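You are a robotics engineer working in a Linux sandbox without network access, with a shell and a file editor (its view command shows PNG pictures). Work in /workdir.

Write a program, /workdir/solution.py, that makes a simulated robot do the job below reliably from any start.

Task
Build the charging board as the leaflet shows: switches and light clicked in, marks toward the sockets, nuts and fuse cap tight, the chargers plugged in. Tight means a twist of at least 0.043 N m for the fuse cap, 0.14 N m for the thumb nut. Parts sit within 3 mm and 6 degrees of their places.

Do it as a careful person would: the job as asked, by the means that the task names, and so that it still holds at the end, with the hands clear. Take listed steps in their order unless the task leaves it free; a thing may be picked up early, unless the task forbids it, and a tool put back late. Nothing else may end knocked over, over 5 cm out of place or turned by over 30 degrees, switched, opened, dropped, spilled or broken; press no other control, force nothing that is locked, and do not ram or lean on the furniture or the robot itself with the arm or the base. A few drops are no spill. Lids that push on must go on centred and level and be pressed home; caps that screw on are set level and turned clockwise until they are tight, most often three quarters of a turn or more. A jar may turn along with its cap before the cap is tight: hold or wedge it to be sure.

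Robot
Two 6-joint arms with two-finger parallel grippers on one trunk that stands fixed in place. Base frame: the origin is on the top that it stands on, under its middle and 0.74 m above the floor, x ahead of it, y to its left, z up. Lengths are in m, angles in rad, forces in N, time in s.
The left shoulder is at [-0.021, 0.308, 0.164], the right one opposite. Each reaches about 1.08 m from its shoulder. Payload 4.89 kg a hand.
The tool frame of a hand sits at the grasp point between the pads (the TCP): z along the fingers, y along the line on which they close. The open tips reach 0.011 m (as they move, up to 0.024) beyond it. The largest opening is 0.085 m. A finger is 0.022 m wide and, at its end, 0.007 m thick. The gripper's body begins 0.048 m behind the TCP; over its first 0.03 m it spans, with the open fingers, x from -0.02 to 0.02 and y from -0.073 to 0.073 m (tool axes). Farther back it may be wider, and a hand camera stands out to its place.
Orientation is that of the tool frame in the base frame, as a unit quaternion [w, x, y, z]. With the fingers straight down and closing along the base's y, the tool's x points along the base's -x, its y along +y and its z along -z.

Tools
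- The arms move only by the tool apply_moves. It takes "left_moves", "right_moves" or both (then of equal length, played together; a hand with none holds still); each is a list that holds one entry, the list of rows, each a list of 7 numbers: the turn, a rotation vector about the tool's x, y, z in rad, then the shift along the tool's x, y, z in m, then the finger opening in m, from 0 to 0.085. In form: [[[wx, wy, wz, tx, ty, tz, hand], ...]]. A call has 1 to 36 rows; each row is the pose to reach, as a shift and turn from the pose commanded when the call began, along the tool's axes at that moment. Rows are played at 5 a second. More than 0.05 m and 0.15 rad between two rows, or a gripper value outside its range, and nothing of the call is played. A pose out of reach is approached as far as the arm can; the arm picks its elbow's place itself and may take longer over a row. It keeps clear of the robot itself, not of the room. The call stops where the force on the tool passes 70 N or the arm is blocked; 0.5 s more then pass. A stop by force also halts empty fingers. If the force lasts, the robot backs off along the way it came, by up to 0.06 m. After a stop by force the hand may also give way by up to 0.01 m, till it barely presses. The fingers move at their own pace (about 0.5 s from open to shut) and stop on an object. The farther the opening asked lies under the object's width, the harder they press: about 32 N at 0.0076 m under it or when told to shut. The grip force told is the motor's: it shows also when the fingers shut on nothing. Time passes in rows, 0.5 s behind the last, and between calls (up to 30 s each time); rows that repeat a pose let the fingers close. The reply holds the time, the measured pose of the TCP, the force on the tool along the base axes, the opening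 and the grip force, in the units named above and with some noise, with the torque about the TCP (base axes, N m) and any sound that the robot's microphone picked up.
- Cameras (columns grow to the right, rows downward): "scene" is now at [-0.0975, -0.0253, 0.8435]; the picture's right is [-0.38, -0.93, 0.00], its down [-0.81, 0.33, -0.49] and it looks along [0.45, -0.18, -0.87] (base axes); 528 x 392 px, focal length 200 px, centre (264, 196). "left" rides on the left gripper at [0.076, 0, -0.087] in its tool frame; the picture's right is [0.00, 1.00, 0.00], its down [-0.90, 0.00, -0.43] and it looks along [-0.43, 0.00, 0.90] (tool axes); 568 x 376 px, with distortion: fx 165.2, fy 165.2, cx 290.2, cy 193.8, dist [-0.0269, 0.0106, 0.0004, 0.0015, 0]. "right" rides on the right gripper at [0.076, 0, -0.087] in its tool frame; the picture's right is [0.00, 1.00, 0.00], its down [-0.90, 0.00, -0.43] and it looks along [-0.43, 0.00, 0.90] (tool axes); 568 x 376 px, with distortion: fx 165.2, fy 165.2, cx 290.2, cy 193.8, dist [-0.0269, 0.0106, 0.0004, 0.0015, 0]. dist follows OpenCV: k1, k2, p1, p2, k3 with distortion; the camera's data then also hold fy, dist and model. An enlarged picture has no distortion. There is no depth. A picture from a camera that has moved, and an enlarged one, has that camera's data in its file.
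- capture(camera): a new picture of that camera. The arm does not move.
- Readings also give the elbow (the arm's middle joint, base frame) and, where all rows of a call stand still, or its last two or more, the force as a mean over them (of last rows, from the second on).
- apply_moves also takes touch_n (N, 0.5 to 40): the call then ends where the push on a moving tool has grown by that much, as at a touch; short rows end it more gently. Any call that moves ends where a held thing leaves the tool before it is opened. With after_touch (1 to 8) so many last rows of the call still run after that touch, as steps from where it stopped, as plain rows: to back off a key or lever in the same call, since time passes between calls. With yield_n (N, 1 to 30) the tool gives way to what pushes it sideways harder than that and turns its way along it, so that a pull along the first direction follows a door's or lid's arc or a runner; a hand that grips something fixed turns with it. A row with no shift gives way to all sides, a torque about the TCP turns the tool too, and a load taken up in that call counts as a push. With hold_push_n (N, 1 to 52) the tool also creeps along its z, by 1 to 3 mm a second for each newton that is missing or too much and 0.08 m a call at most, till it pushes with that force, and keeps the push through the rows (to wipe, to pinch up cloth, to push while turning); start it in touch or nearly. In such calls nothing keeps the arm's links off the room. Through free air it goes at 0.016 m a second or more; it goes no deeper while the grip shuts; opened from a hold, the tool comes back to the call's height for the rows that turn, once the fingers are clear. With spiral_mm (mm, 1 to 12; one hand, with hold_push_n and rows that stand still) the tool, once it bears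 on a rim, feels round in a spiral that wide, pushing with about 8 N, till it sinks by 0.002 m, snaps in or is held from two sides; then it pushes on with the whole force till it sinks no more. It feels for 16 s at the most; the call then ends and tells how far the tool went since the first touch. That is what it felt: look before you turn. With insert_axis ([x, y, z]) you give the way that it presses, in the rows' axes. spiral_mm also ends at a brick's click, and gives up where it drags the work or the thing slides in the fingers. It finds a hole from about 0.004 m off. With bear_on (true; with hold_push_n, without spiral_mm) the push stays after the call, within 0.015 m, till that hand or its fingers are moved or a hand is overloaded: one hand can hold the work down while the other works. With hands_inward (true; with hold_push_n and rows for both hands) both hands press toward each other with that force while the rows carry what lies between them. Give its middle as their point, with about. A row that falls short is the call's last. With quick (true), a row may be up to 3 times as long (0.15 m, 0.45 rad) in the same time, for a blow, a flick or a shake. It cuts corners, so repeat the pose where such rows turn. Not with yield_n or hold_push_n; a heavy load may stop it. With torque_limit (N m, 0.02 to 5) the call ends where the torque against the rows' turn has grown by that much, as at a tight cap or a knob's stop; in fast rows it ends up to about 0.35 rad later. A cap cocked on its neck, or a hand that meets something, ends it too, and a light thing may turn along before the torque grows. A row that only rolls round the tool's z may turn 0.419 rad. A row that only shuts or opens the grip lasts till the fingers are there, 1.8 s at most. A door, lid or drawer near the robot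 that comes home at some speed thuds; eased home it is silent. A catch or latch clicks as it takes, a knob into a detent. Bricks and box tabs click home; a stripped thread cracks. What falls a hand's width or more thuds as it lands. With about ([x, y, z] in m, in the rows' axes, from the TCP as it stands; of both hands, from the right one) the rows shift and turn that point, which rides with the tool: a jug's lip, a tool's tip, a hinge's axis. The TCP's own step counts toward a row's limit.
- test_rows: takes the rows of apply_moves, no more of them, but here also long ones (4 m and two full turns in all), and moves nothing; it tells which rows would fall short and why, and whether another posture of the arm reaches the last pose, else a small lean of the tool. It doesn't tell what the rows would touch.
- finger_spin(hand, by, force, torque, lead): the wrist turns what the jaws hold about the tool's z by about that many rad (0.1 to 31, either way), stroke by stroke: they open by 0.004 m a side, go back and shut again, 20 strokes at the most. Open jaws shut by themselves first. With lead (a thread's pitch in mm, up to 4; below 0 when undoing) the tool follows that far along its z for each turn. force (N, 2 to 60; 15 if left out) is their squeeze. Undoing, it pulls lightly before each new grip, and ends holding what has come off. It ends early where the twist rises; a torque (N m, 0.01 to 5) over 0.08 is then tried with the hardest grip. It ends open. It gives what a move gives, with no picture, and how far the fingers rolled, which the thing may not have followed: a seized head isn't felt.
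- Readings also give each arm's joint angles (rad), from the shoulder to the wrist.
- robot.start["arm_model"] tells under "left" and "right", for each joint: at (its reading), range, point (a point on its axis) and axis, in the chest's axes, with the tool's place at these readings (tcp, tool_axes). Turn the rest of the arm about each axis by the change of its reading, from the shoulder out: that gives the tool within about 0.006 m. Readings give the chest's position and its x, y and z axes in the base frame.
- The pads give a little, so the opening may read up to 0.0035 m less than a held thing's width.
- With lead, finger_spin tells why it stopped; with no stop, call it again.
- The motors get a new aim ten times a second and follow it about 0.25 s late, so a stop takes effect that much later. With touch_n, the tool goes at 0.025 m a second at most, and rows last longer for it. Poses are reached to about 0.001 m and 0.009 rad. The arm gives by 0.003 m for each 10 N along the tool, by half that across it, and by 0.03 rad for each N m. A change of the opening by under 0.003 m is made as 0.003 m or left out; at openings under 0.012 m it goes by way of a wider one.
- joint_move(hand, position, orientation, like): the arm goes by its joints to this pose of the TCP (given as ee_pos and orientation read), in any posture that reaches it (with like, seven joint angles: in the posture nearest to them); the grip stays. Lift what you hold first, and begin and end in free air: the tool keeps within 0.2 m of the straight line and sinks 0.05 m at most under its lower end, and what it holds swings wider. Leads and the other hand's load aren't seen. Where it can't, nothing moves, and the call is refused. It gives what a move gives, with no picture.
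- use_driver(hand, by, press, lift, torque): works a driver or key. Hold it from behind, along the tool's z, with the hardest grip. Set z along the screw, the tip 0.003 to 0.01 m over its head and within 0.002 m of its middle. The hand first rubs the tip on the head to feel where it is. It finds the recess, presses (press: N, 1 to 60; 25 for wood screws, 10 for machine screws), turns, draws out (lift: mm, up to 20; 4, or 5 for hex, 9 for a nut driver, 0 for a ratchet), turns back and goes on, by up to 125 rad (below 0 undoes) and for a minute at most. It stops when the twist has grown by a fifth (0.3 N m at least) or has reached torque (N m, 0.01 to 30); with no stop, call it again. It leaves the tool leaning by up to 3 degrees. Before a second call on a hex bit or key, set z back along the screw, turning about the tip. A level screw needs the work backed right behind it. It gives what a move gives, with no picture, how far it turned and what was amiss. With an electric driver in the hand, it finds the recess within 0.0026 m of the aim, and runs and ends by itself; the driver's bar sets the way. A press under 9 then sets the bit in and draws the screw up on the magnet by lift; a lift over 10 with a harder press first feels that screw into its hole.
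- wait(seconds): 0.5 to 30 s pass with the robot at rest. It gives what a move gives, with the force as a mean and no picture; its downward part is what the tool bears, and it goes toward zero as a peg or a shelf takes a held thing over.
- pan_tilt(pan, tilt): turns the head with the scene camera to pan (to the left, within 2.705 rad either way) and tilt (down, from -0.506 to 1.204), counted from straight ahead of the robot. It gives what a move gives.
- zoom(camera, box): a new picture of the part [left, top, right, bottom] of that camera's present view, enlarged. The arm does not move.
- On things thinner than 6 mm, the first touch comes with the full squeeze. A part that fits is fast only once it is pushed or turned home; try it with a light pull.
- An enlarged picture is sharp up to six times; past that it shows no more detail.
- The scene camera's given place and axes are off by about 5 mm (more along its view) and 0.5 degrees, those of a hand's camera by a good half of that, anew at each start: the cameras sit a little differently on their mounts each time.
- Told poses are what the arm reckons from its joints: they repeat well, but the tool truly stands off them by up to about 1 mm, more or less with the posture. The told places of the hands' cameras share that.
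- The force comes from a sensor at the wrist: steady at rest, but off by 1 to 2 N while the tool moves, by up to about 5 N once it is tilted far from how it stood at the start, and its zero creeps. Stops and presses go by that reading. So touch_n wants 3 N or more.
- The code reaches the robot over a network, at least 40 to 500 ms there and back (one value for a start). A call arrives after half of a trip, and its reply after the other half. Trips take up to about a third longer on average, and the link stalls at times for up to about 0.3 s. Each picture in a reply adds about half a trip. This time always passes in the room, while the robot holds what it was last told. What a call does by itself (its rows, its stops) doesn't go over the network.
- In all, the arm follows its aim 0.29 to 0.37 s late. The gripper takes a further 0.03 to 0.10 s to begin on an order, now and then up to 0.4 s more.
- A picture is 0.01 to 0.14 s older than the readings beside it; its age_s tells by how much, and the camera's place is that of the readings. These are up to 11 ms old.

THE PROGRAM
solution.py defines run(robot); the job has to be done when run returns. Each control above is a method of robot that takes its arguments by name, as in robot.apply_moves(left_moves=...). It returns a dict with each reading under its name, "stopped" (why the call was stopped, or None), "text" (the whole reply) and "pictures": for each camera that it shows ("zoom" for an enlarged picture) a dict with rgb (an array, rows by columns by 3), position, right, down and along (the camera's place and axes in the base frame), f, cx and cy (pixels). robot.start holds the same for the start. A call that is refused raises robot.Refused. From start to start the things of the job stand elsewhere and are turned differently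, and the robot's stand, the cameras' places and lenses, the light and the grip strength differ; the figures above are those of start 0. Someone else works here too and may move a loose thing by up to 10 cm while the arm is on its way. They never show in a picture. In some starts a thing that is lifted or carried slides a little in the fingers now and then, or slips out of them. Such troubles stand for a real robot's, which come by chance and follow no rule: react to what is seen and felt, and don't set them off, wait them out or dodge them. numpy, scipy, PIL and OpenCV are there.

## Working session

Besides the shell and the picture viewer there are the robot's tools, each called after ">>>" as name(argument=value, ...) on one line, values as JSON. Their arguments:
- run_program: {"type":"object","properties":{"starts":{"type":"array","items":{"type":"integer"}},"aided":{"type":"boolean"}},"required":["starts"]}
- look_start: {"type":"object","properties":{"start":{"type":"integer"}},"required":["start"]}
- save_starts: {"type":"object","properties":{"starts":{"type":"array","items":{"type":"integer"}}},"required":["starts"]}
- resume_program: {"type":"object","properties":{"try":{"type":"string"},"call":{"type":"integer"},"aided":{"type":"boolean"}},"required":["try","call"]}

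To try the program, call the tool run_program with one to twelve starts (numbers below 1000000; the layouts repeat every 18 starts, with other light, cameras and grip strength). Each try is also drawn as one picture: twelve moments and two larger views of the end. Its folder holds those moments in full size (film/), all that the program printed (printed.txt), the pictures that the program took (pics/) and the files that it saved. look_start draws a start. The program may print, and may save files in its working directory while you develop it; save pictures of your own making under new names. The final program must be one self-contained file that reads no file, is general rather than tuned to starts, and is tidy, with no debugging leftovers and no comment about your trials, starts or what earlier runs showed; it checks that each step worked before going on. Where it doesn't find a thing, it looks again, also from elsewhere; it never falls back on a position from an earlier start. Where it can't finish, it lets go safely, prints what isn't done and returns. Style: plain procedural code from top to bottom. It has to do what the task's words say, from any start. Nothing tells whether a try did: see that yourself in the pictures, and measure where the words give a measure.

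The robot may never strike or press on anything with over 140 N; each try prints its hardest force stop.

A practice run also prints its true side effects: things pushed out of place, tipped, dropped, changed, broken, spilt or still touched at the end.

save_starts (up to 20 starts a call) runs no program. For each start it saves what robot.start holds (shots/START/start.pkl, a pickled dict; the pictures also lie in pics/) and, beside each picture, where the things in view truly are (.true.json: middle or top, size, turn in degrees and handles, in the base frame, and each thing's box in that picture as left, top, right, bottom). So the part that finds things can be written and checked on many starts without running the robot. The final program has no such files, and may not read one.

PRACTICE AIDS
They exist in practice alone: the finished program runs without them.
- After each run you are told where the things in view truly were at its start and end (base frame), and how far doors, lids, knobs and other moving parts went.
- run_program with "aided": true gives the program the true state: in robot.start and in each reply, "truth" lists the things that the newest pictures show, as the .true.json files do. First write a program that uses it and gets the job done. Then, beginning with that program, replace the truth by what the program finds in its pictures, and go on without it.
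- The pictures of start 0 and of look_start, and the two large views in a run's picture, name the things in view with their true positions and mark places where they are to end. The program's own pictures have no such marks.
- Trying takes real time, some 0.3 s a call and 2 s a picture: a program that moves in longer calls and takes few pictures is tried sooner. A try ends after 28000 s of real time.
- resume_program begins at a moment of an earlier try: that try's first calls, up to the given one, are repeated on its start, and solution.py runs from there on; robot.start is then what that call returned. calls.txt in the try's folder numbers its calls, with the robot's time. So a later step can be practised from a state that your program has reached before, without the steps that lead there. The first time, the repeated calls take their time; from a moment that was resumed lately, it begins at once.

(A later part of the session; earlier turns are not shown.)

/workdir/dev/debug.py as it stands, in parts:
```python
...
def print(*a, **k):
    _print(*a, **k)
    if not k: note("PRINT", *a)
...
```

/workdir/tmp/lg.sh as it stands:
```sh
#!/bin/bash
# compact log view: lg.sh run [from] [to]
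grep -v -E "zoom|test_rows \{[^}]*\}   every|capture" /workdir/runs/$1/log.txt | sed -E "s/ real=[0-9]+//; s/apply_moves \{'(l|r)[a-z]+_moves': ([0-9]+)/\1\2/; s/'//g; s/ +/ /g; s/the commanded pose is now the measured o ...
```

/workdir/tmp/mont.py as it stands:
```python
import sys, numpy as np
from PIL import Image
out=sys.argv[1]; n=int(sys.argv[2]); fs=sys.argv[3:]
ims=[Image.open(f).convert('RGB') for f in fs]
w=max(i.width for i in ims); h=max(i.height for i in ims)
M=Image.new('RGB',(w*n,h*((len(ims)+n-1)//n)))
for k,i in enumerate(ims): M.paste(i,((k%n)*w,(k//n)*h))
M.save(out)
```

View /workdir/tmp/a.png

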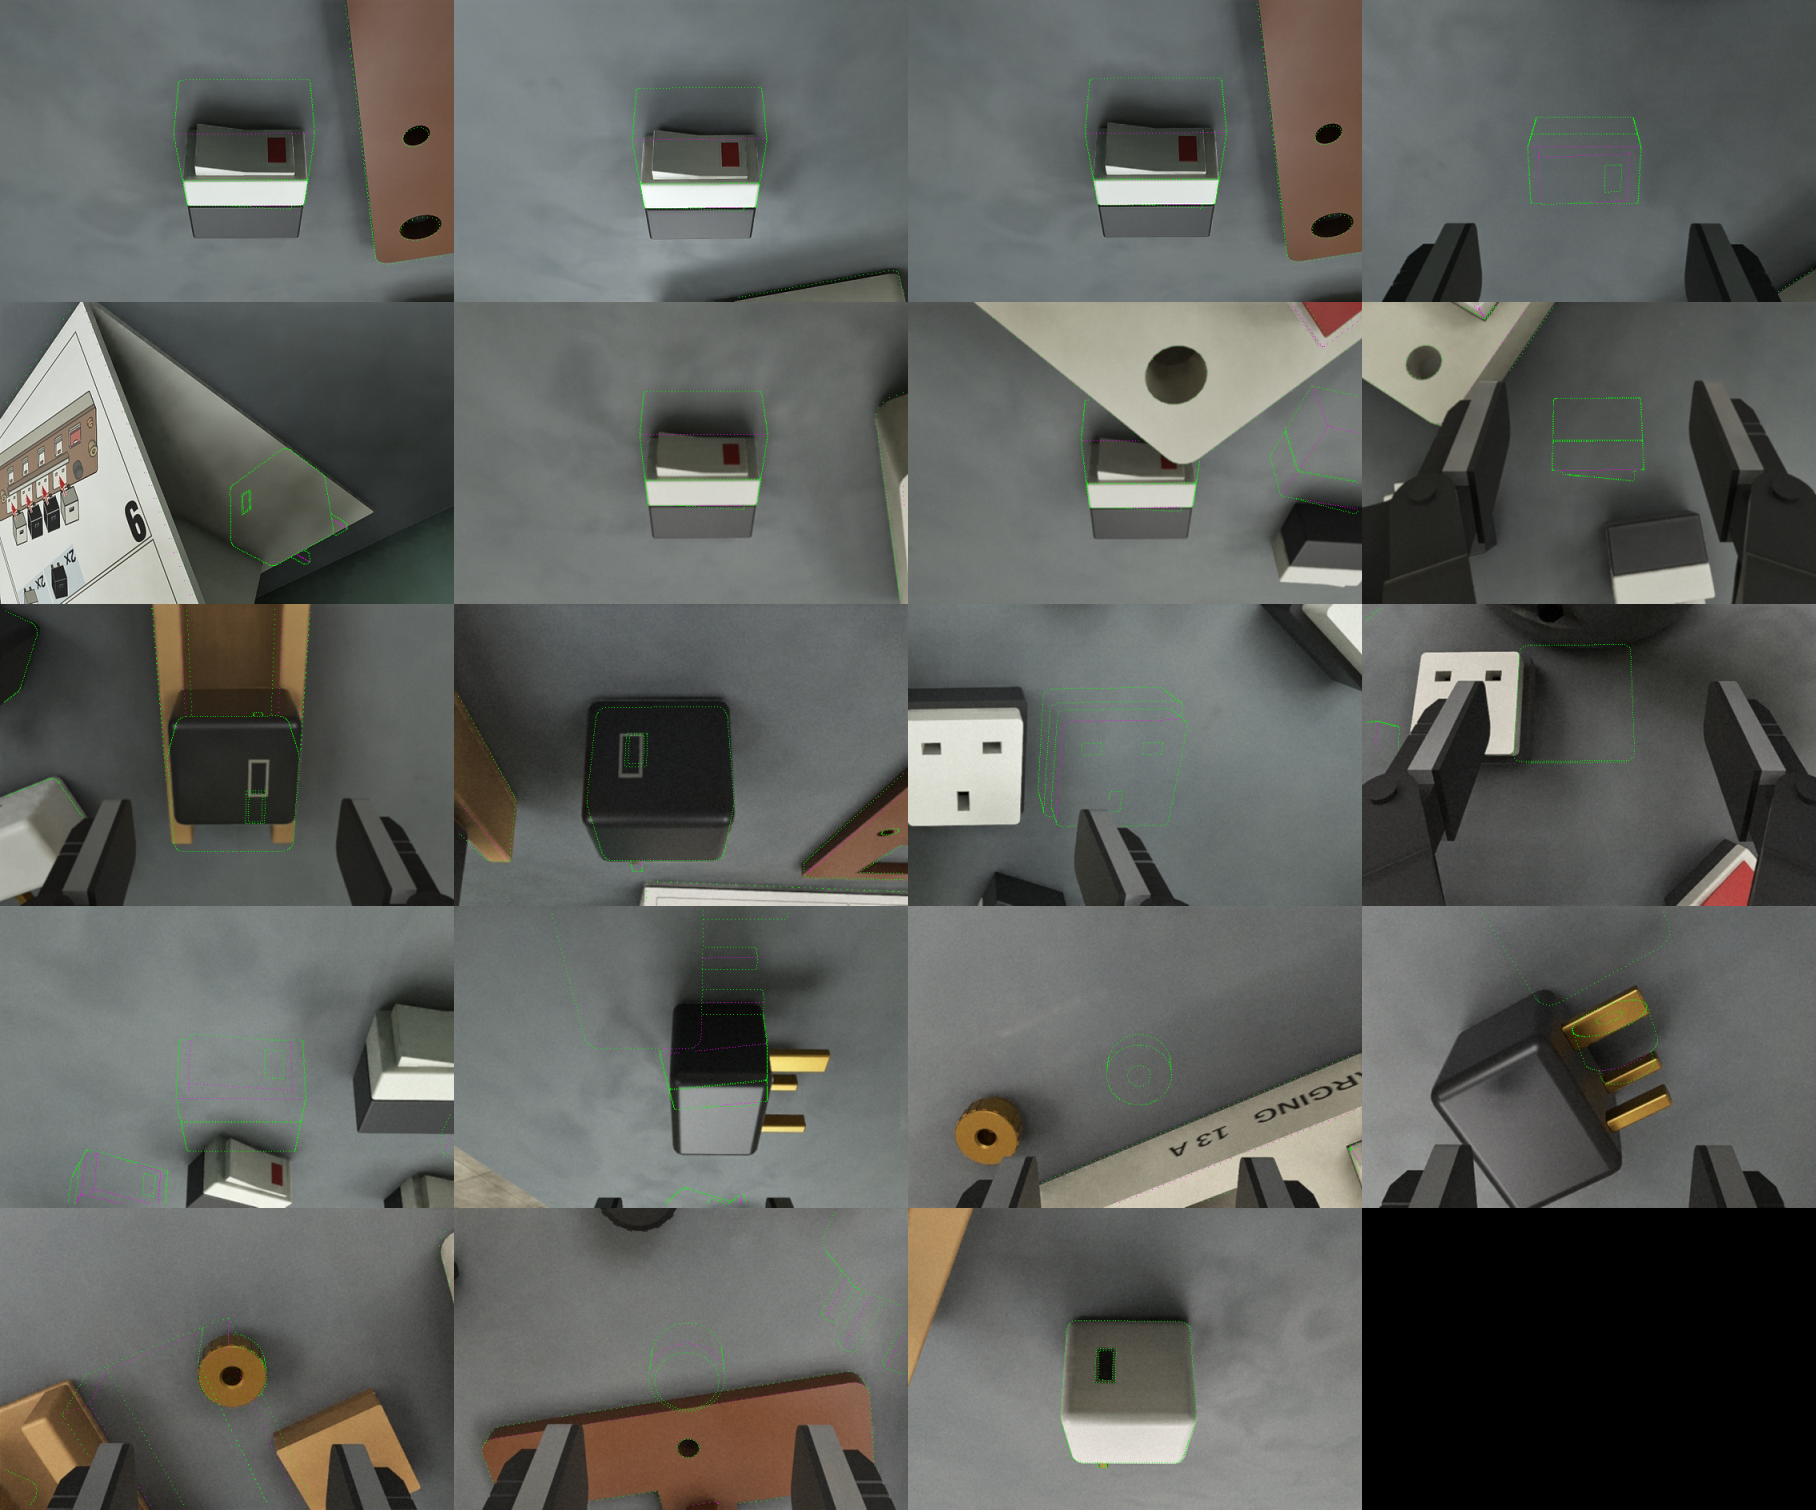

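```bash
cd /workdir; for r in 018_start0 018_start4 018_start9; do echo == $r; grep -n -B3 -A1 "left the tool" runs/$r/log.txt | grep -v -E "zoom|test_rows" | sed -E "s/ real=[0-9]+//; s/ M=\[[^]]*\]//; s/ +/ /g" | cut -c1-260 | head -40; done; grep -h -o "heard[^|]*" runs/018_*/log.txt | cut -c1-60 | sort | uniq -c
```

```text
== 018_start0
104- took socket in hand [0.72 0.02 0.37] rot [ 0.01 0.05 -0.1 ] sup 0.93 TRUE d=[-0. 0.1 -0.5] z=[0.0, 0.03] tilt=0
106:[81] t=181.4 apply_moves {'left_moves': 11} p=[ 0.1995 -0.1993 0.1134] F=[-0.2, 0.2, 0.2] o=0.0 g=25.2 STOP stopped in row 5 (left hand): the held thing left the tool; the commanded pose is now the measured one stopped in row 5 (left hand): the held thing 
107: PRINT socket: the left arm did not arrive: stopped in row 5 (left hand): the held thing left the tool; the commanded pose is now the measured one
108-[82] t=183.0 apply_moves {'left_moves': 1} p=[ 0.1995 -0.1993 0.1134] F=[0.0, 0.0, -0.1] o=0.0564 g=0.1 
--
1264- took cover in hand [-0.19 0.51 0.62] rot [ 0.01 -0.04 -0.11] sup 0.87 TRUE d=[0.6 0.5 0.1] z=[0.0, 0.021] tilt=0
1266:[736] t=1404.1 apply_moves {'right_moves': 12} p=[ 0.4792 -0.2073 0.1102] F=[-0.1, 0.9, 0.6] o=0.0 g=25.5 STOP stopped in row 5 (right hand): the held thing left the tool; the commanded pose is now the measured one stopped in row 5 (right hand): the held 
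1267: PRINT cover: the right arm did not arrive: stopped in row 5 (right hand): the held thing left the tool; the commanded pose is now the measured one
1268-[737] t=1405.5 apply_moves {'right_moves': 1} p=[ 0.4792 -0.2074 0.1101] F=[-0.1, 0.8, 0.8] o=0.0239 g=0.0 
== 018_start4
783- took cover in hand [-0.38 0.27 0.2 ] rot [-0.05 0.03 -0.09] sup 0.90 TRUE d=[0.1 0.4 1. ] z=[0.0, 0.021] tilt=0
785:[524] t=872.9 apply_moves {'left_moves': 12} p=[ 0.5031 -0.2099 0.1093] F=[0.3, 0.1, 0.0] o=0.0 g=24.9 STOP stopped in row 5 (left hand): the held thing left the tool; the commanded pose is now the measured one stopped in row 5 (left hand): the held thing 
786: PRINT cover: the left arm did not arrive: stopped in row 5 (left hand): the held thing left the tool; the commanded pose is now the measured one
787-[525] t=874.2 apply_moves {'left_moves': 1} p=[ 0.5032 -0.2099 0.1097] F=[0.7, -0.1, -0.2] o=0.024 g=0.0 
--
1185- sight white charger in hand [0.12 0.04 0. ] rot [0. 0.01 0. ] sup 0.75 carrier moved [-0.08 -0.24 0. ] rot [0. 0. 0.04] sup 0.98
1186-[788] t=1661.1 apply_moves {'right_moves': 4, 'touch_n': 4.0} p=[ 0.3388 -0.2899 0.1228] F=[0.0, 1.5, 1.1] o=0.044 g=31.4 STOP stopped in row 2 (right hand): the force on the tool changed by as much as was asked; the commanded pose now lies on the row's l
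1187- off [ 0.28 0.19 25.13] rot [-0.11 -0.05 -0.07]
1188:[789] t=1667.2 apply_moves {'right_moves': 10, 'hold_push_n': 8, 'spiral_mm': 3} p=[ 0.3378 -0.2918 0.134 ] F=[0.1, 0.2, 4.3] o=0.0 g=25.3 STOP stopped in row 10 (right hand): the held thing left the tool; the commanded pose is now the measured one the ri
1189- off [ 1.35 -1.78 36.26] rot [-0.05 -0.62 -0.44]
== 018_start9
     18 heard: snap
```

```bash
cd /workdir; grep -n -E "STEP" runs/018_start9/log.txt | cut -c1-80; grep -E "CHECKPOINT" runs/018_start9/log.txt | tr '\n' ';'; echo; grep -E "CHECKPOINT" runs/018_start4/log.txt | tr '\n' ';'; echo; ls runs/018_start9 | head -5; du -sh runs/018_*; df -h /workdir | tail -1
```

```text
15:    STEP 0 ('socket', (-60, 33, 18), 18, 8, 0)
76:    STEP 1 ('socket', (0, 33, 18), 18, 8, 0)
120:    STEP 2 ('socket', (60, 33, 18), 18, 8, 0)
149:    STEP 3 ('socket', (120, 33, 18), 18, 8, 0)
178:    STEP 4 ('main switch', (-112, -37, 18), 18, 25, 0)
207:    STEP 5 ('small switch', (-60, -37, 18), 18, 25, 0)
399:    STEP 6 ('small switch', (0, -37, 18), 18, 25, 0)
451:    STEP 7 ('small switch', (60, -37, 18), 18, 25, 0)
585:    STEP 8 ('small switch', (120, -37, 18), 18, 25, 0)
718:    STEP 9 ('pilot light', (-157, -45, 18), 18, 22, 0)
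770:    STEP 10 ('cover', (0, 0, 36), 18, 8, 0)
1038:    STEP 11 ('thumb nut', (-159, 4, 44), 10, 4, 0.2)
1100:    STEP 12 ('thumb nut', (159, -4, 44), 10, 4, 0.2)
1133:    STEP 13 ('fuse', (-115, 33, 33), 16, 4, 0)
1162:    STEP 14 ('fuse cap', (-115, 33, 44), 14, 4, 0.07)
1308:    STEP 15 ('white charger', (-60, 33, 48), 22, 30, 0)
1337:    STEP 16 ('black charger', (0, 33, 48), 22, 30, 0)
1595:    STEP 17 ('black charger', (60, 33, 48), 22, 30, 0)
1823:    STEP 18 ('white charger', (120, 33, 48), 22, 30, 0)
    CHECKPOINT 0 call 13;    CHECKPOINT 1 call 56;    CHECKPOINT 2 call 88;    CHECKPOINT 3 call 106;    CHECKPOINT 4 call 124;    CHECKPOINT 5 call 142;    CHECKPOINT 6 call 267;    CHECKPOINT 7 call 301;    CHECKPOINT 8 call 376;    CHECKPOINT 9 call 451;    CHECKPOINT 10 call 486;    CHECKPOINT 11 call 668;    CHECKPOINT 12 call 709;    CHECKPOINT 13 call 731;    CHECKPOINT 14 call 749;    CHECKPOINT 15 call 846;    CHECKPOINT 16 call 864;    CHECKPOINT 17 call 1037;    CHECKPOINT 18 call 1187;
    CHECKPOINT 0 call 12;    CHECKPOINT 1 call 42;    CHECKPOINT 2 call 60;    CHECKPOINT 3 call 78;    CHECKPOINT 4 call 123;    CHECKPOINT 5 call 143;    CHECKPOINT 6 call 189;    CHECKPOINT 7 call 223;    CHECKPOINT 8 call 318;    CHECKPOINT 9 call 342;    CHECKPOINT 10 call 380;    CHECKPOINT 11 call 559;    CHECKPOINT 12 call 583;    CHECKPOINT 13 call 605;    CHECKPOINT 14 call 729;    CHECKPOINT 15 call 762;    CHECKPOINT 16 call 835;    CHECKPOINT 17 call 866;    CHECKPOINT 18 call 897;
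0013_survey.jpg
0013_survey.pkl
0025_adjust.jpg
0025_bundle.pkl
0028_inspect.jpg
470M	runs/018_start0
358M	runs/018_start4
387M	runs/018_start9
/dev/vda        252G  4.2G   78G   6% /
```

```bash
cd /workdir; W=250 tmp/lg.sh 018_start9 486 520 | head -40; ls runs/018_start9/*_sight.jpg | sed 's/.*\///' | tr '\n' ' '
```

```text
0035_sight.jpg 0048_sight.jpg 0050_sight.jpg 0080_sight.jpg 0082_sight.jpg 0098_sight.jpg 0100_sight.jpg 0116_sight.jpg 0118_sight.jpg 0134_sight.jpg 0136_sight.jpg 0160_sight.jpg 0176_sight.jpg 0192_sight.jpg 0214_sight.jpg 0230_sight.jpg 0246_sight.jpg 0259_sight.jpg 0261_sight.jpg 0280_sight.jpg 0293_sight.jpg 0295_sight.jpg 0463_sight.jpg 0478_sight.jpg 0480_sight.jpg 0498_sight.jpg 0513_sight.jpg 0528_sight.jpg 0543_sight.jpg 0558_sight.jpg 0573_sight.jpg 0588_sight.jpg 0603_sight.jpg 0618_sight.jpg 0633_sight.jpg 0648_sight.jpg 0663_sight.jpg 0684_sight.jpg 0697_sight.jpg 0699_sight.jpg 0719_sight.jpg 0721_sight.jpg 0741_sight.jpg 0743_sight.jpg 0759_sight.jpg 0775_sight.jpg 0791_sight.jpg 0807_sight.jpg 0823_sight.jpg 0836_sight.jpg 0838_sight.jpg 0856_sight.jpg 0858_sight.jpg 0876_sight.jpg 0892_sight.jpg 0907_sight.jpg 0923_sight.jpg 0939_sight.jpg 0954_sight.jpg 0970_sight.jpg 0986_sight.jpg 1002_sight.jpg 1017_sight.jpg 1032_sight.jpg 1047_sight.jpg 1063_sight.jpg 1079_sight.jpg 1095_sight.jpg 1111_sight.jpg 1127_sight.jpg 1143_sight.jpg 1165_sight.jpg 1178_sight.jpg 1180_sight.jpg 1197_sight.jpg 1210_sight.jpg 1212_sight.jpg 
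```

```bash
cd /workdir; sed -n 770,800p runs/018_start9/log.txt | grep -v zoom | cut -c1-220; cd runs/018_start9; python ../../tmp/mont.py ../../tmp/a.png 2 $(ls 049[0-9]_*.jpg | head -3) 0498_sight.jpg 0876_sight.jpg 0759_sight.jpg; ls 049*jpg
```

```text
    STEP 10 ('cover', (0, 0, 36), 18, 8, 0)
    CHECKPOINT 10 call 486
    plan cover [0.5175 0.2225 0.0105] 0.0s ('left', 'FINAL', 'tilt 0', 'up then 1', 'w 12 o 28 cost 7.8')
[487] t=894.7 real=1622 test_rows {'right_moves': 5}   every row is in reach
[488] t=897.6 real=1625 apply_moves {'right_moves': 5} p=[0.4381 0.001  0.3494] F=[0.2, 0.1, -0.2] M=[0.0, 0.02, 0.03] o=0.026 g=0.0  
[489] t=897.6 real=1625 test_rows {'left_moves': 8}   every row is in reach
[490] t=900.6 real=1629 apply_moves {'left_moves': 8} p=[0.5149 0.2253 0.0977] F=[-0.2, -0.4, -0.4] M=[0.05, -0.01, 0.0] o=0.0447 g=0.0  
    inspect cover True at [0.5184 0.224  0.0105] up [0. 0. 1.] moved [-1.72 -0.4   0.  ] rot [ 0.    0.   -0.05] sup 0.86
    plan cover [0.5184 0.224  0.0105] 0.0s ('left', 'FINAL', 'tilt 0', 'up then 1', 'w 12 o 28 cost 6.7')
[492] t=900.6 real=1633 test_rows {'left_moves': 3}   every row is in reach
[493] t=905.5 real=1639 apply_moves {'left_moves': 5, 'touch_n': 5.0} p=[0.5146 0.227  0.0388] F=[-0.6, -0.1, 0.2] M=[-0.01, -0.08, 0.0] o=0.0279 g=0.1  
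[494] t=907.2 real=1642 apply_moves {'left_moves': 1} p=[0.5144 0.2271 0.0388] F=[-0.6, -0.1, -0.2] M=[0.04, -0.18, -0.02] o=0.012 g=27.3  
    took cover in hand [-0.45 -0.03  0.04] rot [-0.04 -0.04  0.07] sup 0.82 TRUE d=[-0.1 -0.2  0.3] z=[0.0, 0.021] tilt=0
[496] t=907.2 real=1647 test_rows {'left_moves': 12}   every row is in reach
[497] t=911.5 real=1654 apply_moves {'left_moves': 12} p=[0.372  0.3404 0.112 ] F=[-0.4, -0.8, -3.3] M=[0.11, -0.05, 0.01] o=0.012 g=26.7  
    sight cover in hand [ 0.36 -0.03  0.02] rot [-0.02 -0.05  0.07] sup 0.82 carrier moved [0. 0. 0.] rot [0. 0. 0.] sup 0.00
    PRINT cover: the base is not where it was seen
[499] t=911.5 real=1658 test_rows {'left_moves': 8}   every row is in reach
[500] t=915.2 real=1663 apply_moves {'left_moves': 8} p=[0.5145 0.227  0.1186] F=[-0.8, -0.2, -2.7] M=[0.02, -0.09, 0.0] o=0.012 g=26.2  
[501] t=920.0 real=1675 apply_moves {'left_moves': 7, 'touch_n': 3.0} p=[0.5153 0.2272 0.0389] F=[-0.5, -0.6, -2.7] M=[0.09, -0.06, 0.01] o=0.012 g=26.5 STOP stopped in row 7 (left hand): the force on the tool changed by
    off [-17.18 182.16 -35.95] rot [0.05 0.04 0.94]
[502] t=921.3 real=1677 apply_moves {'left_moves': 1} p=[0.5154 0.2271 0.039 ] F=[-0.8, -0.3, -0.5] M=[0.04, -0.1, 0.01] o=0.0235 g=0.2  
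[503] t=922.8 real=1679 apply_moves {'left_moves': 3} p=[0.5153 0.2272 0.0842] F=[-0.9, 0.2, -0.9] M=[-0.02, -0.12, 0.0] o=0.0235 g=0.1  
    plan cover [0.5187 0.2242 0.0106] 0.0s ('left', 'FINAL', 'tilt 0', 'up then 1', 'w 12 o 28 cost 6.6')
[504] t=922.8 real=1680 test_rows {'left_moves': 5}   every row is in reach
[505] t=925.1 real=1682 apply_moves {'left_moves': 5} p=[0.5151 0.2273 0.0989] F=[-0.2, -0.4, -0.1] M=[0.06, -0.02, 0.01] o=0.0443 g=0.1  
    inspect cover True at [0.5191 0.2244 0.0106] up [-0.  0.  1.] moved [-0.46  0.1  -0.  ] rot [-0.    0.    0.03] sup 0.83
0491_inspect.jpg
0495_took.jpg
0498_sight.jpg
```

View /workdir/tmp/a.png

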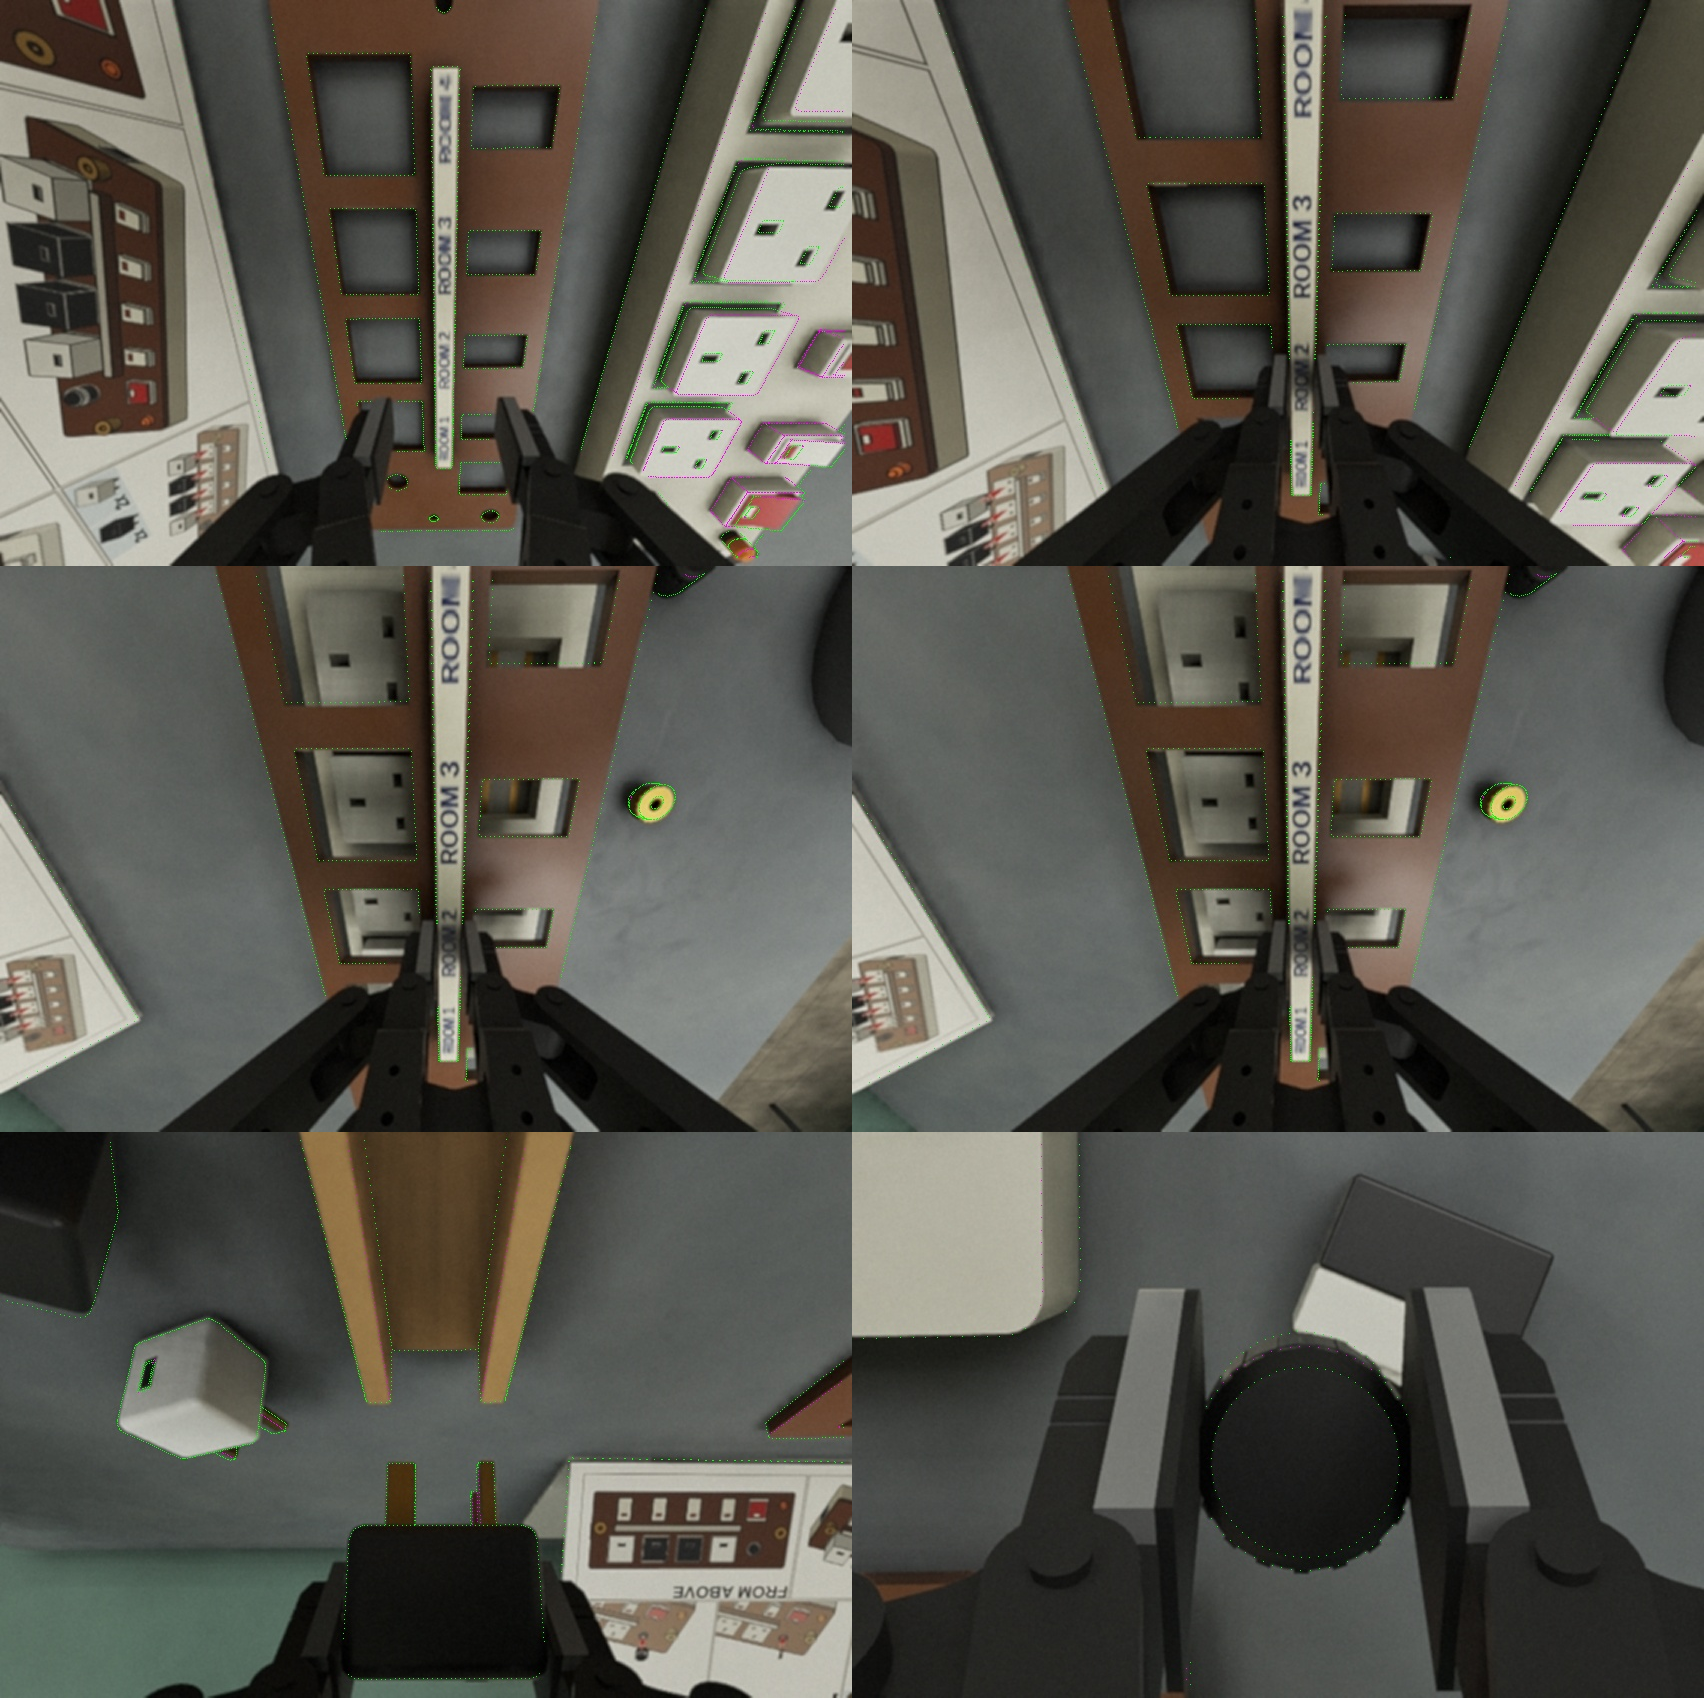

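```bash
cd /workdir; W=240 tmp/lg.sh 018_start4 606 650 | head -60; cd runs/018_start4; ls 06[0-4][0-9]_*jpg | tr '\n' ' '
```

```text
0605_done.jpg 0608_inspect.jpg 0612_took.jpg 0615_sight.jpg 0617_sight.jpg 0622_sight.jpg 0627_sight.jpg 0638_inspect.jpg 0641_inspect.jpg 0649_inspect.jpg 
```

```bash
cd /workdir; W=240 tmp/lg.sh 018_start9 732 750 | head -30; cd runs/018_start9; ls 07[34][0-9]_*jpg | tr '\n' ' '
```

```text
0731_done.jpg 0734_inspect.jpg 0738_took.jpg 0741_sight.jpg 0743_sight.jpg 0749_done.jpg 
```

```bash
cd /workdir; cat > tmp/lg.sh <<'EOF'
#!/bin/bash
# compact log view: lg.sh run from to
awk -v a=${2:-1} -v b=${3:-99999} '/^\[[0-9]+\]/{n=substr($1,2)+0} n>=a && n<=b' /workdir/runs/$1/log.txt | grep -v -E "zoom|test_rows \{[^}]*\}   every|capture|CHECKPOINT" | sed -E "s/ real=[0-9]+//; s/apply_moves \{'(l|r)[a-z]+_moves': ([0-9]+)/\1\2/; s/'//g; s/ +/ /g; s/the commanded pose is now the measured one//g; s/STOP stopped in row ([0-9]+) \([a-z]+ hand\): the force on the tool changed by as much as was asked.*as the tool got/TOUCH row \1/; s/ M=\[[^]]*\]/${M:+&}/" | cut -c1-${W:-230} | head -${N:-80}
EOF
W=260 tmp/lg.sh 018_start4 606 648; echo;  W=260 tmp/lg.sh 018_start9 732 749; cd runs/018_start4; python ../../tmp/mont.py ../../tmp/a.png 3 0608_inspect.jpg 0612_took.jpg 0615_sight.jpg 0617_sight.jpg 0627_sight.jpg 0638_inspect.jpg ../018_start9/0738_took.jpg ../018_start9/0743_sight.jpg ../018_start9/0749_done.jpg; python -c "
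import cv2; i=cv2.imread('../../tmp/a.png'); cv2.imwrite('../../tmp/a.png',cv2.resize(i,None,fx=.7,fy=.7,interpolation=cv2.INTER_AREA))"
```

```text
[607] t=1308.7 r4} p=[ 0.5384 -0.5138 0.0974] F=[1.1, 0.9, -0.2] o=0.0456 g=0.0 
 inspect fuse True at [ 0.5389 -0.5146 0.0165] up [0. 0. 1.] moved [ 0.05 -1.23 0. ] rot [ 0. 0. -0.24] sup 0.80
 plan fuse [ 0.5389 -0.5146 0.0165] 0.0s (right, FINAL, tilt 0, up then 1, w 6 o 22 cost 6.2)
[610] t=1312.6 r5, touch_n: 5.0} p=[ 0.5384 -0.5148 0.0474] F=[0.6, 0.8, 1.0] o=0.0216 g=0.0 
[611] t=1314.3 r1} p=[ 0.5384 -0.5148 0.0475] F=[0.8, 1.1, 1.1] o=0.0064 g=30.1 
 took fuse in hand [-0.42 0.07 0.07] rot [ 0. 0. -0.] sup 0.00 TRUE d=[-0.2 -0.3 0.3] z=[0.004, 0.029] tilt=1
[614] t=1318.6 r15} p=[ 0.3049 -0.2403 0.1206] F=[1.0, 0.9, 0.4] o=0.006 g=29.9 
 sight fuse in hand [ 0.19 -0.06 0. ] rot [-0. 0. 0.] sup 0.88 carrier moved [-0.13 0.17 0. ] rot [ 0. 0. -0.01] sup 1.00
[616] t=1321.3 r4, touch_n: 5.0} p=[ 0.3067 -0.2393 0.0957] F=[0.4, 1.1, 0.9] o=0.006 g=29.8 
 sight fuse in hand [19.25 0.11 -9.23] rot [ 0. -19.95 0. ] sup 0.70 carrier moved [0.31 0.02 0. ] rot [0. 0. 0.06] sup 0.99
[618] t=1324.1 r7, touch_n: 4.0} p=[ 0.3212 -0.2364 0.0855] F=[0.3, 1.8, -2.2] o=0.006 g=29.0 TOUCH row 6
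 off [-0.13 0.18 24.12] rot [-0.03 -0.47 0.05]
[619] t=1331.9 r10, hold_push_n: 8, spiral_mm: 3} p=[ 0.3159 -0.2374 0.0746] F=[0.7, 1.4, 1.0] o=0.006 g=29.9 STOP stopped in row 10 (right hand): it sank and bears again, or is held from two sides;  the right tool went since the first touch: [-0.0055, -0.001,
 off [-6.05 0.39 13.5 ] rot [-0.15 0.61 -0.01]
[620] t=1333.0 r1} p=[ 0.3159 -0.2374 0.083 ] F=[0.8, 1.6, -0.8] o=0.006 g=29.9 
[621] t=1334.2 r3, touch_n: 5.0} p=[ 0.3176 -0.2368 0.083 ] F=[2.8, 1.9, -0.3] o=0.006 g=29.9 TOUCH row 3
 off [-4.2 0.55 21.87] rot [-0.15 0.49 0.1 ]
 sight fuse in hand [ 5.18 0.09 -2.48] rot [ 0. -16.82 0. ] sup 0.83 carrier moved [-0.34 0.34 0. ] rot [0. 0. 0.01] sup 0.96
[623] t=1336.5 r6, touch_n: 4.0} p=[ 0.3229 -0.2357 0.0794] F=[-0.3, 0.6, -3.8] o=0.006 g=30.0 TOUCH row 4
 off [-1.29 0.2 23.21] rot [ 0.2 -0.07 0. ]
[624] t=1354.1 r10, hold_push_n: 8, spiral_mm: 4} p=[ 0.3098 -0.2422 0.0759] F=[0.6, 1.7, 0.4] o=0.0064 g=29.7 STOP stopped in row 10 (right hand): it sank and bears again, or is held from two sides;  the right tool went since the first touch: [-0.0101, -0.005
 off [-15.97 -3.22 20.04] rot [-0.45 0.99 -0.46]
[625] t=1355.1 r1} p=[ 0.3098 -0.2421 0.084 ] F=[0.5, 1.4, -0.7] o=0.0064 g=30.0 
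[626] t=1356.6 r3, touch_n: 5.0} p=[ 0.3191 -0.2391 0.0845] F=[3.7, 1.7, 1.6] o=0.0064 g=29.8 TOUCH row 2
 off [-5.96 -2.47 28.45] rot [-0.55 0.39 -0.21]
 sight fuse in hand [-0.66 -0.16 -0. ] rot [-0. -0. -0.01] sup 0.79 carrier moved [-0.85 -6.2 0. ] rot [0. 0. 1.85] sup 0.99
[628] t=1359.4 r4, touch_n: 4.0} p=[ 0.3135 -0.2407 0.0767] F=[-0.6, 1.4, -0.5] o=0.006 g=29.4 TOUCH row 3
 off [-1.57 0.18 20.14] rot [ 0.06 0.02 -0.09]
[629] t=1377.1 r10, hold_push_n: 8, spiral_mm: 5} p=[ 0.3043 -0.2449 0.076 ] F=[5.1, 0.9, 5.9] o=0.006 g=29.6 the right tool went since the first touch: [-0.0081, -0.004, 0.0011]
 off [-11.67 -1.01 19.54] rot [-0.11 0.34 -1.84]
[630] t=1378.1 r1} p=[ 0.3029 -0.2449 0.0817] F=[2.8, 0.5, -1.6] o=0.006 g=30.4 
 PRINT fuse: the fuse does not go in
[632] t=1381.8 r13} p=[ 0.5381 -0.5152 0.1059] F=[1.1, 1.1, 0.0] o=0.006 g=29.7 
[633] t=1385.3 r6, touch_n: 3.0} p=[ 0.5387 -0.5139 0.0506] F=[0.9, 0.5, 1.4] o=0.006 g=29.8 TOUCH row 6
 off [ 161.55 -322.94 -11.35] rot [ -9.28 -36.09 -27.5 ]
[634] t=1386.5 r1} p=[ 0.5387 -0.514 0.0508] F=[0.8, 0.5, 1.3] o=0.018 g=0.1 
[635] t=1388.0 r3} p=[ 0.5385 -0.5139 0.0952] F=[1.3, 1.2, 0.8] o=0.018 g=0.1 
 plan fuse [ 0.5321 -0.5123 0.0316] 0.5s (right, [0.34, -0.48, 0.0], tilt 18, up then 1, w 6 o 22 cost 2.9)
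[637] t=1390.7 r6} p=[ 0.5273 -0.5113 0.1007] F=[2.0, 0.4, 1.5] o=0.0448 g=0.2 
 inspect fuse True at [ 0.5442 -0.5169 0.0125] up [0. 0. 1.] moved [ -8.75 -1.62 -20.51] rot [ 4.36 36.72 12.75] sup 0.81
 plan fuse [ 0.5442 -0.5169 0.0125] 0.0s (right, FINAL, tilt 0, up then 1, w 6 o 22 cost 6.4)
[640] t=1393.3 r5} p=[ 0.5438 -0.5162 0.1041] F=[0.0, 0.7, 0.6] o=0.0448 g=0.0 
 inspect fuse True at [ 0.546 -0.5179 0.0125] up [0. 0. 1.] moved [ 1.89 -1.04 0. ] rot [ 0. 0. -12.18] sup 0.75
 plan fuse [ 0.546 -0.5179 0.0125] 0.0s (right, FINAL, tilt 0, up then 1, w 6 o 22 cost 6.2)
[643] t=1398.1 r8, touch_n: 5.0} p=[ 0.5457 -0.5184 0.0433] F=[1.3, 1.2, 0.6] o=0.022 g=0.2 
[644] t=1399.3 r1} p=[ 0.5457 -0.5184 0.0432] F=[1.4, 1.5, 0.9] o=0.0 g=25.1 
[645] t=1400.6 r1} p=[ 0.5457 -0.5184 0.0432] F=[1.1, 1.3, 0.9] o=0.022 g=0.1 
[646] t=1401.8 r2} p=[ 0.5457 -0.5182 0.0833] F=[0.9, 0.7, 0.5] o=0.022 g=0.0 
 PRINT fuse: the fingers missed the fuse
 plan fuse [ 0.546 -0.5179 0.0125] 0.0s (right, FINAL, tilt 0, up then 1, w 6 o 22 cost 6.1)
[648] t=1403.9 r5} p=[ 0.546 -0.5183 0.1032] F=[0.4, 0.1, 0.0] o=0.0448 g=0.0 

[733] t=1596.7 l5} p=[0.2363 0.1662 0.0975] F=[-0.1, -0.2, -0.1] o=0.0451 g=0.1 
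 inspect fuse True at [0.2371 0.1675 0.0165] up [0. 0. 1.] moved [0.94 0.89 0. ] rot [ 0. 0. -0.29] sup 0.81
 plan fuse [0.2371 0.1675 0.0165] 0.0s (left, FINAL, tilt 0, up then 1, w 6 o 22 cost 7.3)
[736] t=1601.0 l5, touch_n: 5.0} p=[0.2381 0.1681 0.0479] F=[-0.5, -0.2, -0.2] o=0.0212 g=0.1 
[737] t=1602.4 l1} p=[0.2381 0.1681 0.048 ] F=[-0.7, -0.6, -0.1] o=0.0063 g=25.9 
 took fuse in hand [ 0.7 -0.14 0.57] rot [-0. -0. -0.] sup 0.00 TRUE d=[ 0.8 -0.1 0.1] z=[0.004, 0.03] tilt=1
[740] t=1606.9 l14} p=[0.4784 0.3984 0.1227] F=[-0.8, -1.5, -0.7] o=0.0063 g=26.7 
 sight fuse in hand [-0.01 0.1 -0. ] rot [-0. 0.01 -0. ] sup 0.70 carrier moved [-0.27 0.54 0. ] rot [ 0. 0. -0.02] sup 0.99
[742] t=1609.9 l4, touch_n: 5.0} p=[0.4782 0.3985 0.0963] F=[-0.5, -0.5, 0.1] o=0.0063 g=26.0 
 sight fuse in hand [ 5.26 -0.03 -4.32] rot [-0. -5.04 -0. ] sup 0.78 carrier moved [-0.09 -0.46 0. ] rot [ 0. 0. -0.15] sup 1.00
[744] t=1612.5 l4, touch_n: 4.0} p=[0.4824 0.3998 0.0829] F=[-0.9, -0.6, -0.6] o=0.0063 g=26.1 TOUCH row 3
 off [-0.82 0.08 10.67] rot [ 0.01 0.05 -0.17]
[745] t=1615.5 l10, hold_push_n: 4} p=[0.4818 0.3999 0.0767] F=[-2.6, -0.9, 1.8] o=0.0063 g=26.0 
 off [-1.36 0.41 4.47] rot [ 0.12 0.04 -0.18]
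[746] t=1616.8 l1} p=[0.4825 0.4005 0.0762] F=[-1.2, -0.4, -0.1] o=0.0107 g=0.0 
[747] t=1618.3 l3} p=[0.4826 0.3993 0.1213] F=[-0.4, -0.4, -0.5] o=0.0107 g=0.0 
[748] t=1619.8 l3} p=[0.4828 0.3993 0.1312] F=[-1.2, -0.2, -0.6] o=0.0605 g=0.1 
 proud fuse -0.9 sup 0.80 TRUE d=[ 0. -0.3 -0.5] z=[0.032, 0.057] tilt=0
 STEP 14 (fuse cap, (-115, 33, 44), 14, 4, 0.07)
 plan fuse cap [0.1705 0.2991 0.0095] 0.5s (left, [0.58, 0.44, 0.0], tilt 29, up then 1, w 24 o 40 cost 6.1)
```

View /workdir/tmp/a.png

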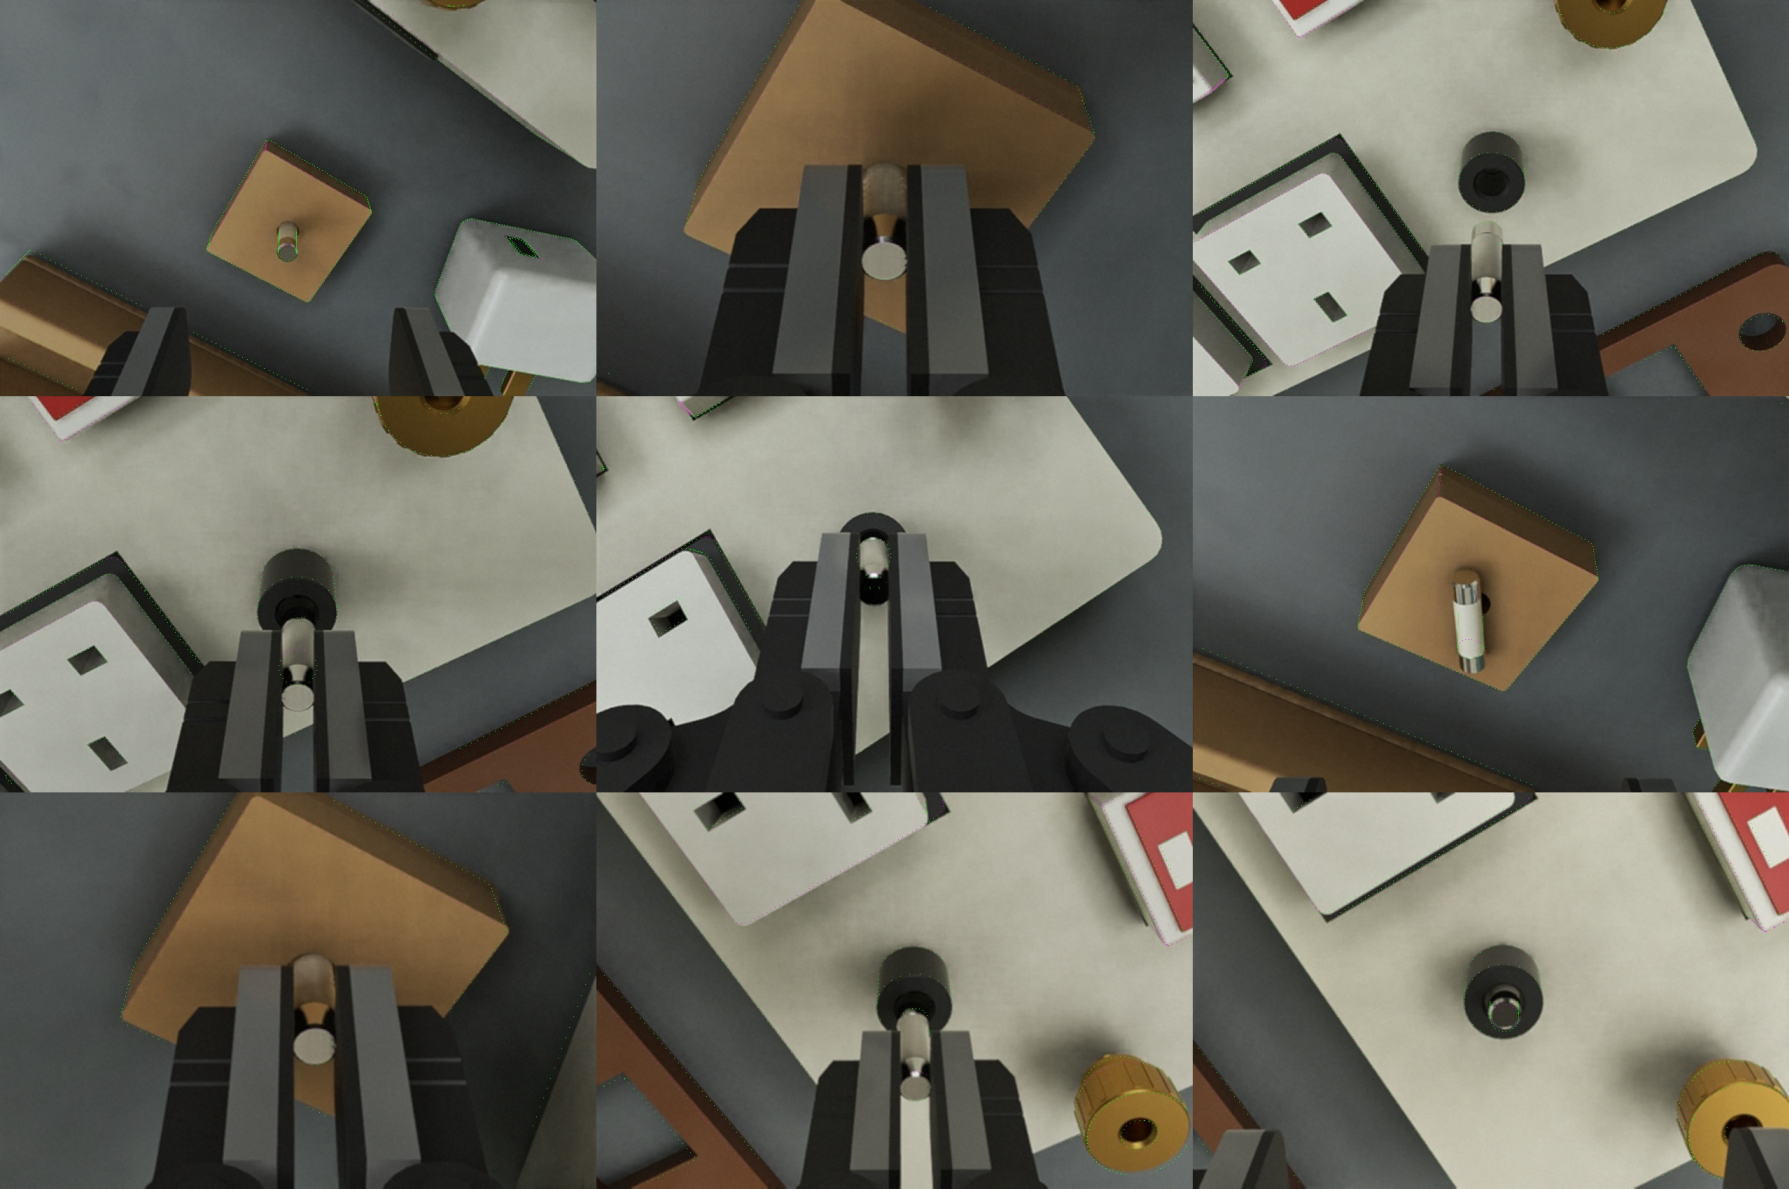

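```bash
cd /workdir; cat > tmp/t19.py <<'EOF'
import re,glob,numpy as np
for run in sorted(glob.glob('runs/01[5-9]_*')+glob.glob('runs/0[2-9]*')):
    n=0
    try: L=open(run+'/log.txt').readlines()
    except: continue
    for l in L:
        m=re.match(r'\[(\d+)\]',l)
        if m: n=int(m[1])
        m=re.match(r'\s+(sight|took) (.*) in hand \[(.*?)\] rot \[(.*?)\] sup ([\d.]+)',l)
        if m:
            t=np.array(m[3].split(),float); r=np.array(m[4].split(),float)
            if np.linalg.norm(t)>1.3 or np.linalg.norm(r)>1: print(run[5:],n,m[1],m[2],t,r,m[5])
EOF
python tmp/t19.py
```

```text
015_start5 46 sight white charger [-1.11  0.96 -0.01] [-0.02 -0.    0.05] 0.79
015_start5 58 sight white charger [-1.17  0.79  0.  ] [-0.    0.    0.03] 0.46
015_start5 88 sight socket [-0.88  1.01 -0.01] [ 0.06 -0.02 -0.14] 0.94
018_start0 272 sight small switch [-1.69  0.12  2.23] [ 0.02  0.35 -0.06] 0.97
018_start0 306 sight small switch [-2.78  0.09  4.22] [ 0.01  0.32 -0.03] 0.91
018_start0 574 took pilot light [-1.32  0.26  0.42] [-0.   -0.   -0.01] 0.89
018_start0 775 sight thumb nut [-1.39  0.03  3.17] [0.01 2.11 0.  ] 0.84
018_start4 115 sight socket [-0.22 -0.03  4.47] [-0.01 -0.19  0.02] 0.97
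018_start4 617 sight fuse [19.25  0.11 -9.23] [  0.   -19.95   0.  ] 0.70
018_start4 622 sight fuse [ 5.18  0.09 -2.48] [  0.   -16.82   0.  ] 0.83
018_start4 785 sight white charger [ 2.53  0.06 16.49] [  0.   -15.02  -0.02] 0.67
018_start4 804 sight white charger [-0.93 -0.1  15.62] [ 0.01  4.19 -0.05] 0.96
018_start9 32 took socket [-0.03 -1.03  0.81] [ 0.01 -0.   -0.13] 0.97
018_start9 45 took socket [-0.12 -1.1   0.92] [-0.05  0.07 -0.  ] 0.94
018_start9 192 sight small switch [-4.31  0.12  5.47] [-0.01  3.51  0.03] 0.93
018_start9 230 sight small switch [-1.48  0.12  2.81] [-0.01 -1.92  0.05] 0.89
018_start9 743 sight fuse [ 5.26 -0.03 -4.32] [-0.   -5.04 -0.  ] 0.78
018_start9 876 sight black charger [-2.35 -0.1   4.16] [ 0.01  1.41 -0.01] 0.87
018_start9 904 took black charger [-0.8  -1.15  0.56] [ 0.01  0.01 -0.02] 0.92
018_start9 920 took black charger [-0.23 -1.04  0.84] [-0.05 -0.    0.08] 0.93
018_start9 936 took black charger [ 0.71 -0.97  0.86] [ 0.03  0.01 -0.03] 0.96
018_start9 951 took black charger [-0.37 -1.15  0.82] [ 0.01  0.01 -0.06] 0.84
018_start9 967 took black charger [ 0.59 -0.91  0.94] [0.02 0.   0.04] 0.83
018_start9 1014 took black charger [-0.64 -1.09  0.69] [-0.   -0.05 -0.01] 0.93
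018_start9 1092 took black charger [-0.61 -1.07  0.73] [ 0.03  0.02 -0.  ] 0.94
018_start9 1108 took black charger [-0.85 -1.16  1.  ] [ 0.09  0.02 -0.15] 0.98
018_start9 1124 took black charger [-0.84 -1.1   0.82] [ 0.11  0.01 -0.2 ] 0.92
018_start9 1143 sight black charger [-1.28 -0.12  3.9 ] [-1.00e-02  1.06e+01 -0.00e+00] 0.70
018_start9 1194 took white charger [-0.25 -0.43  1.24] [0.   0.01 0.01] 0.35
```

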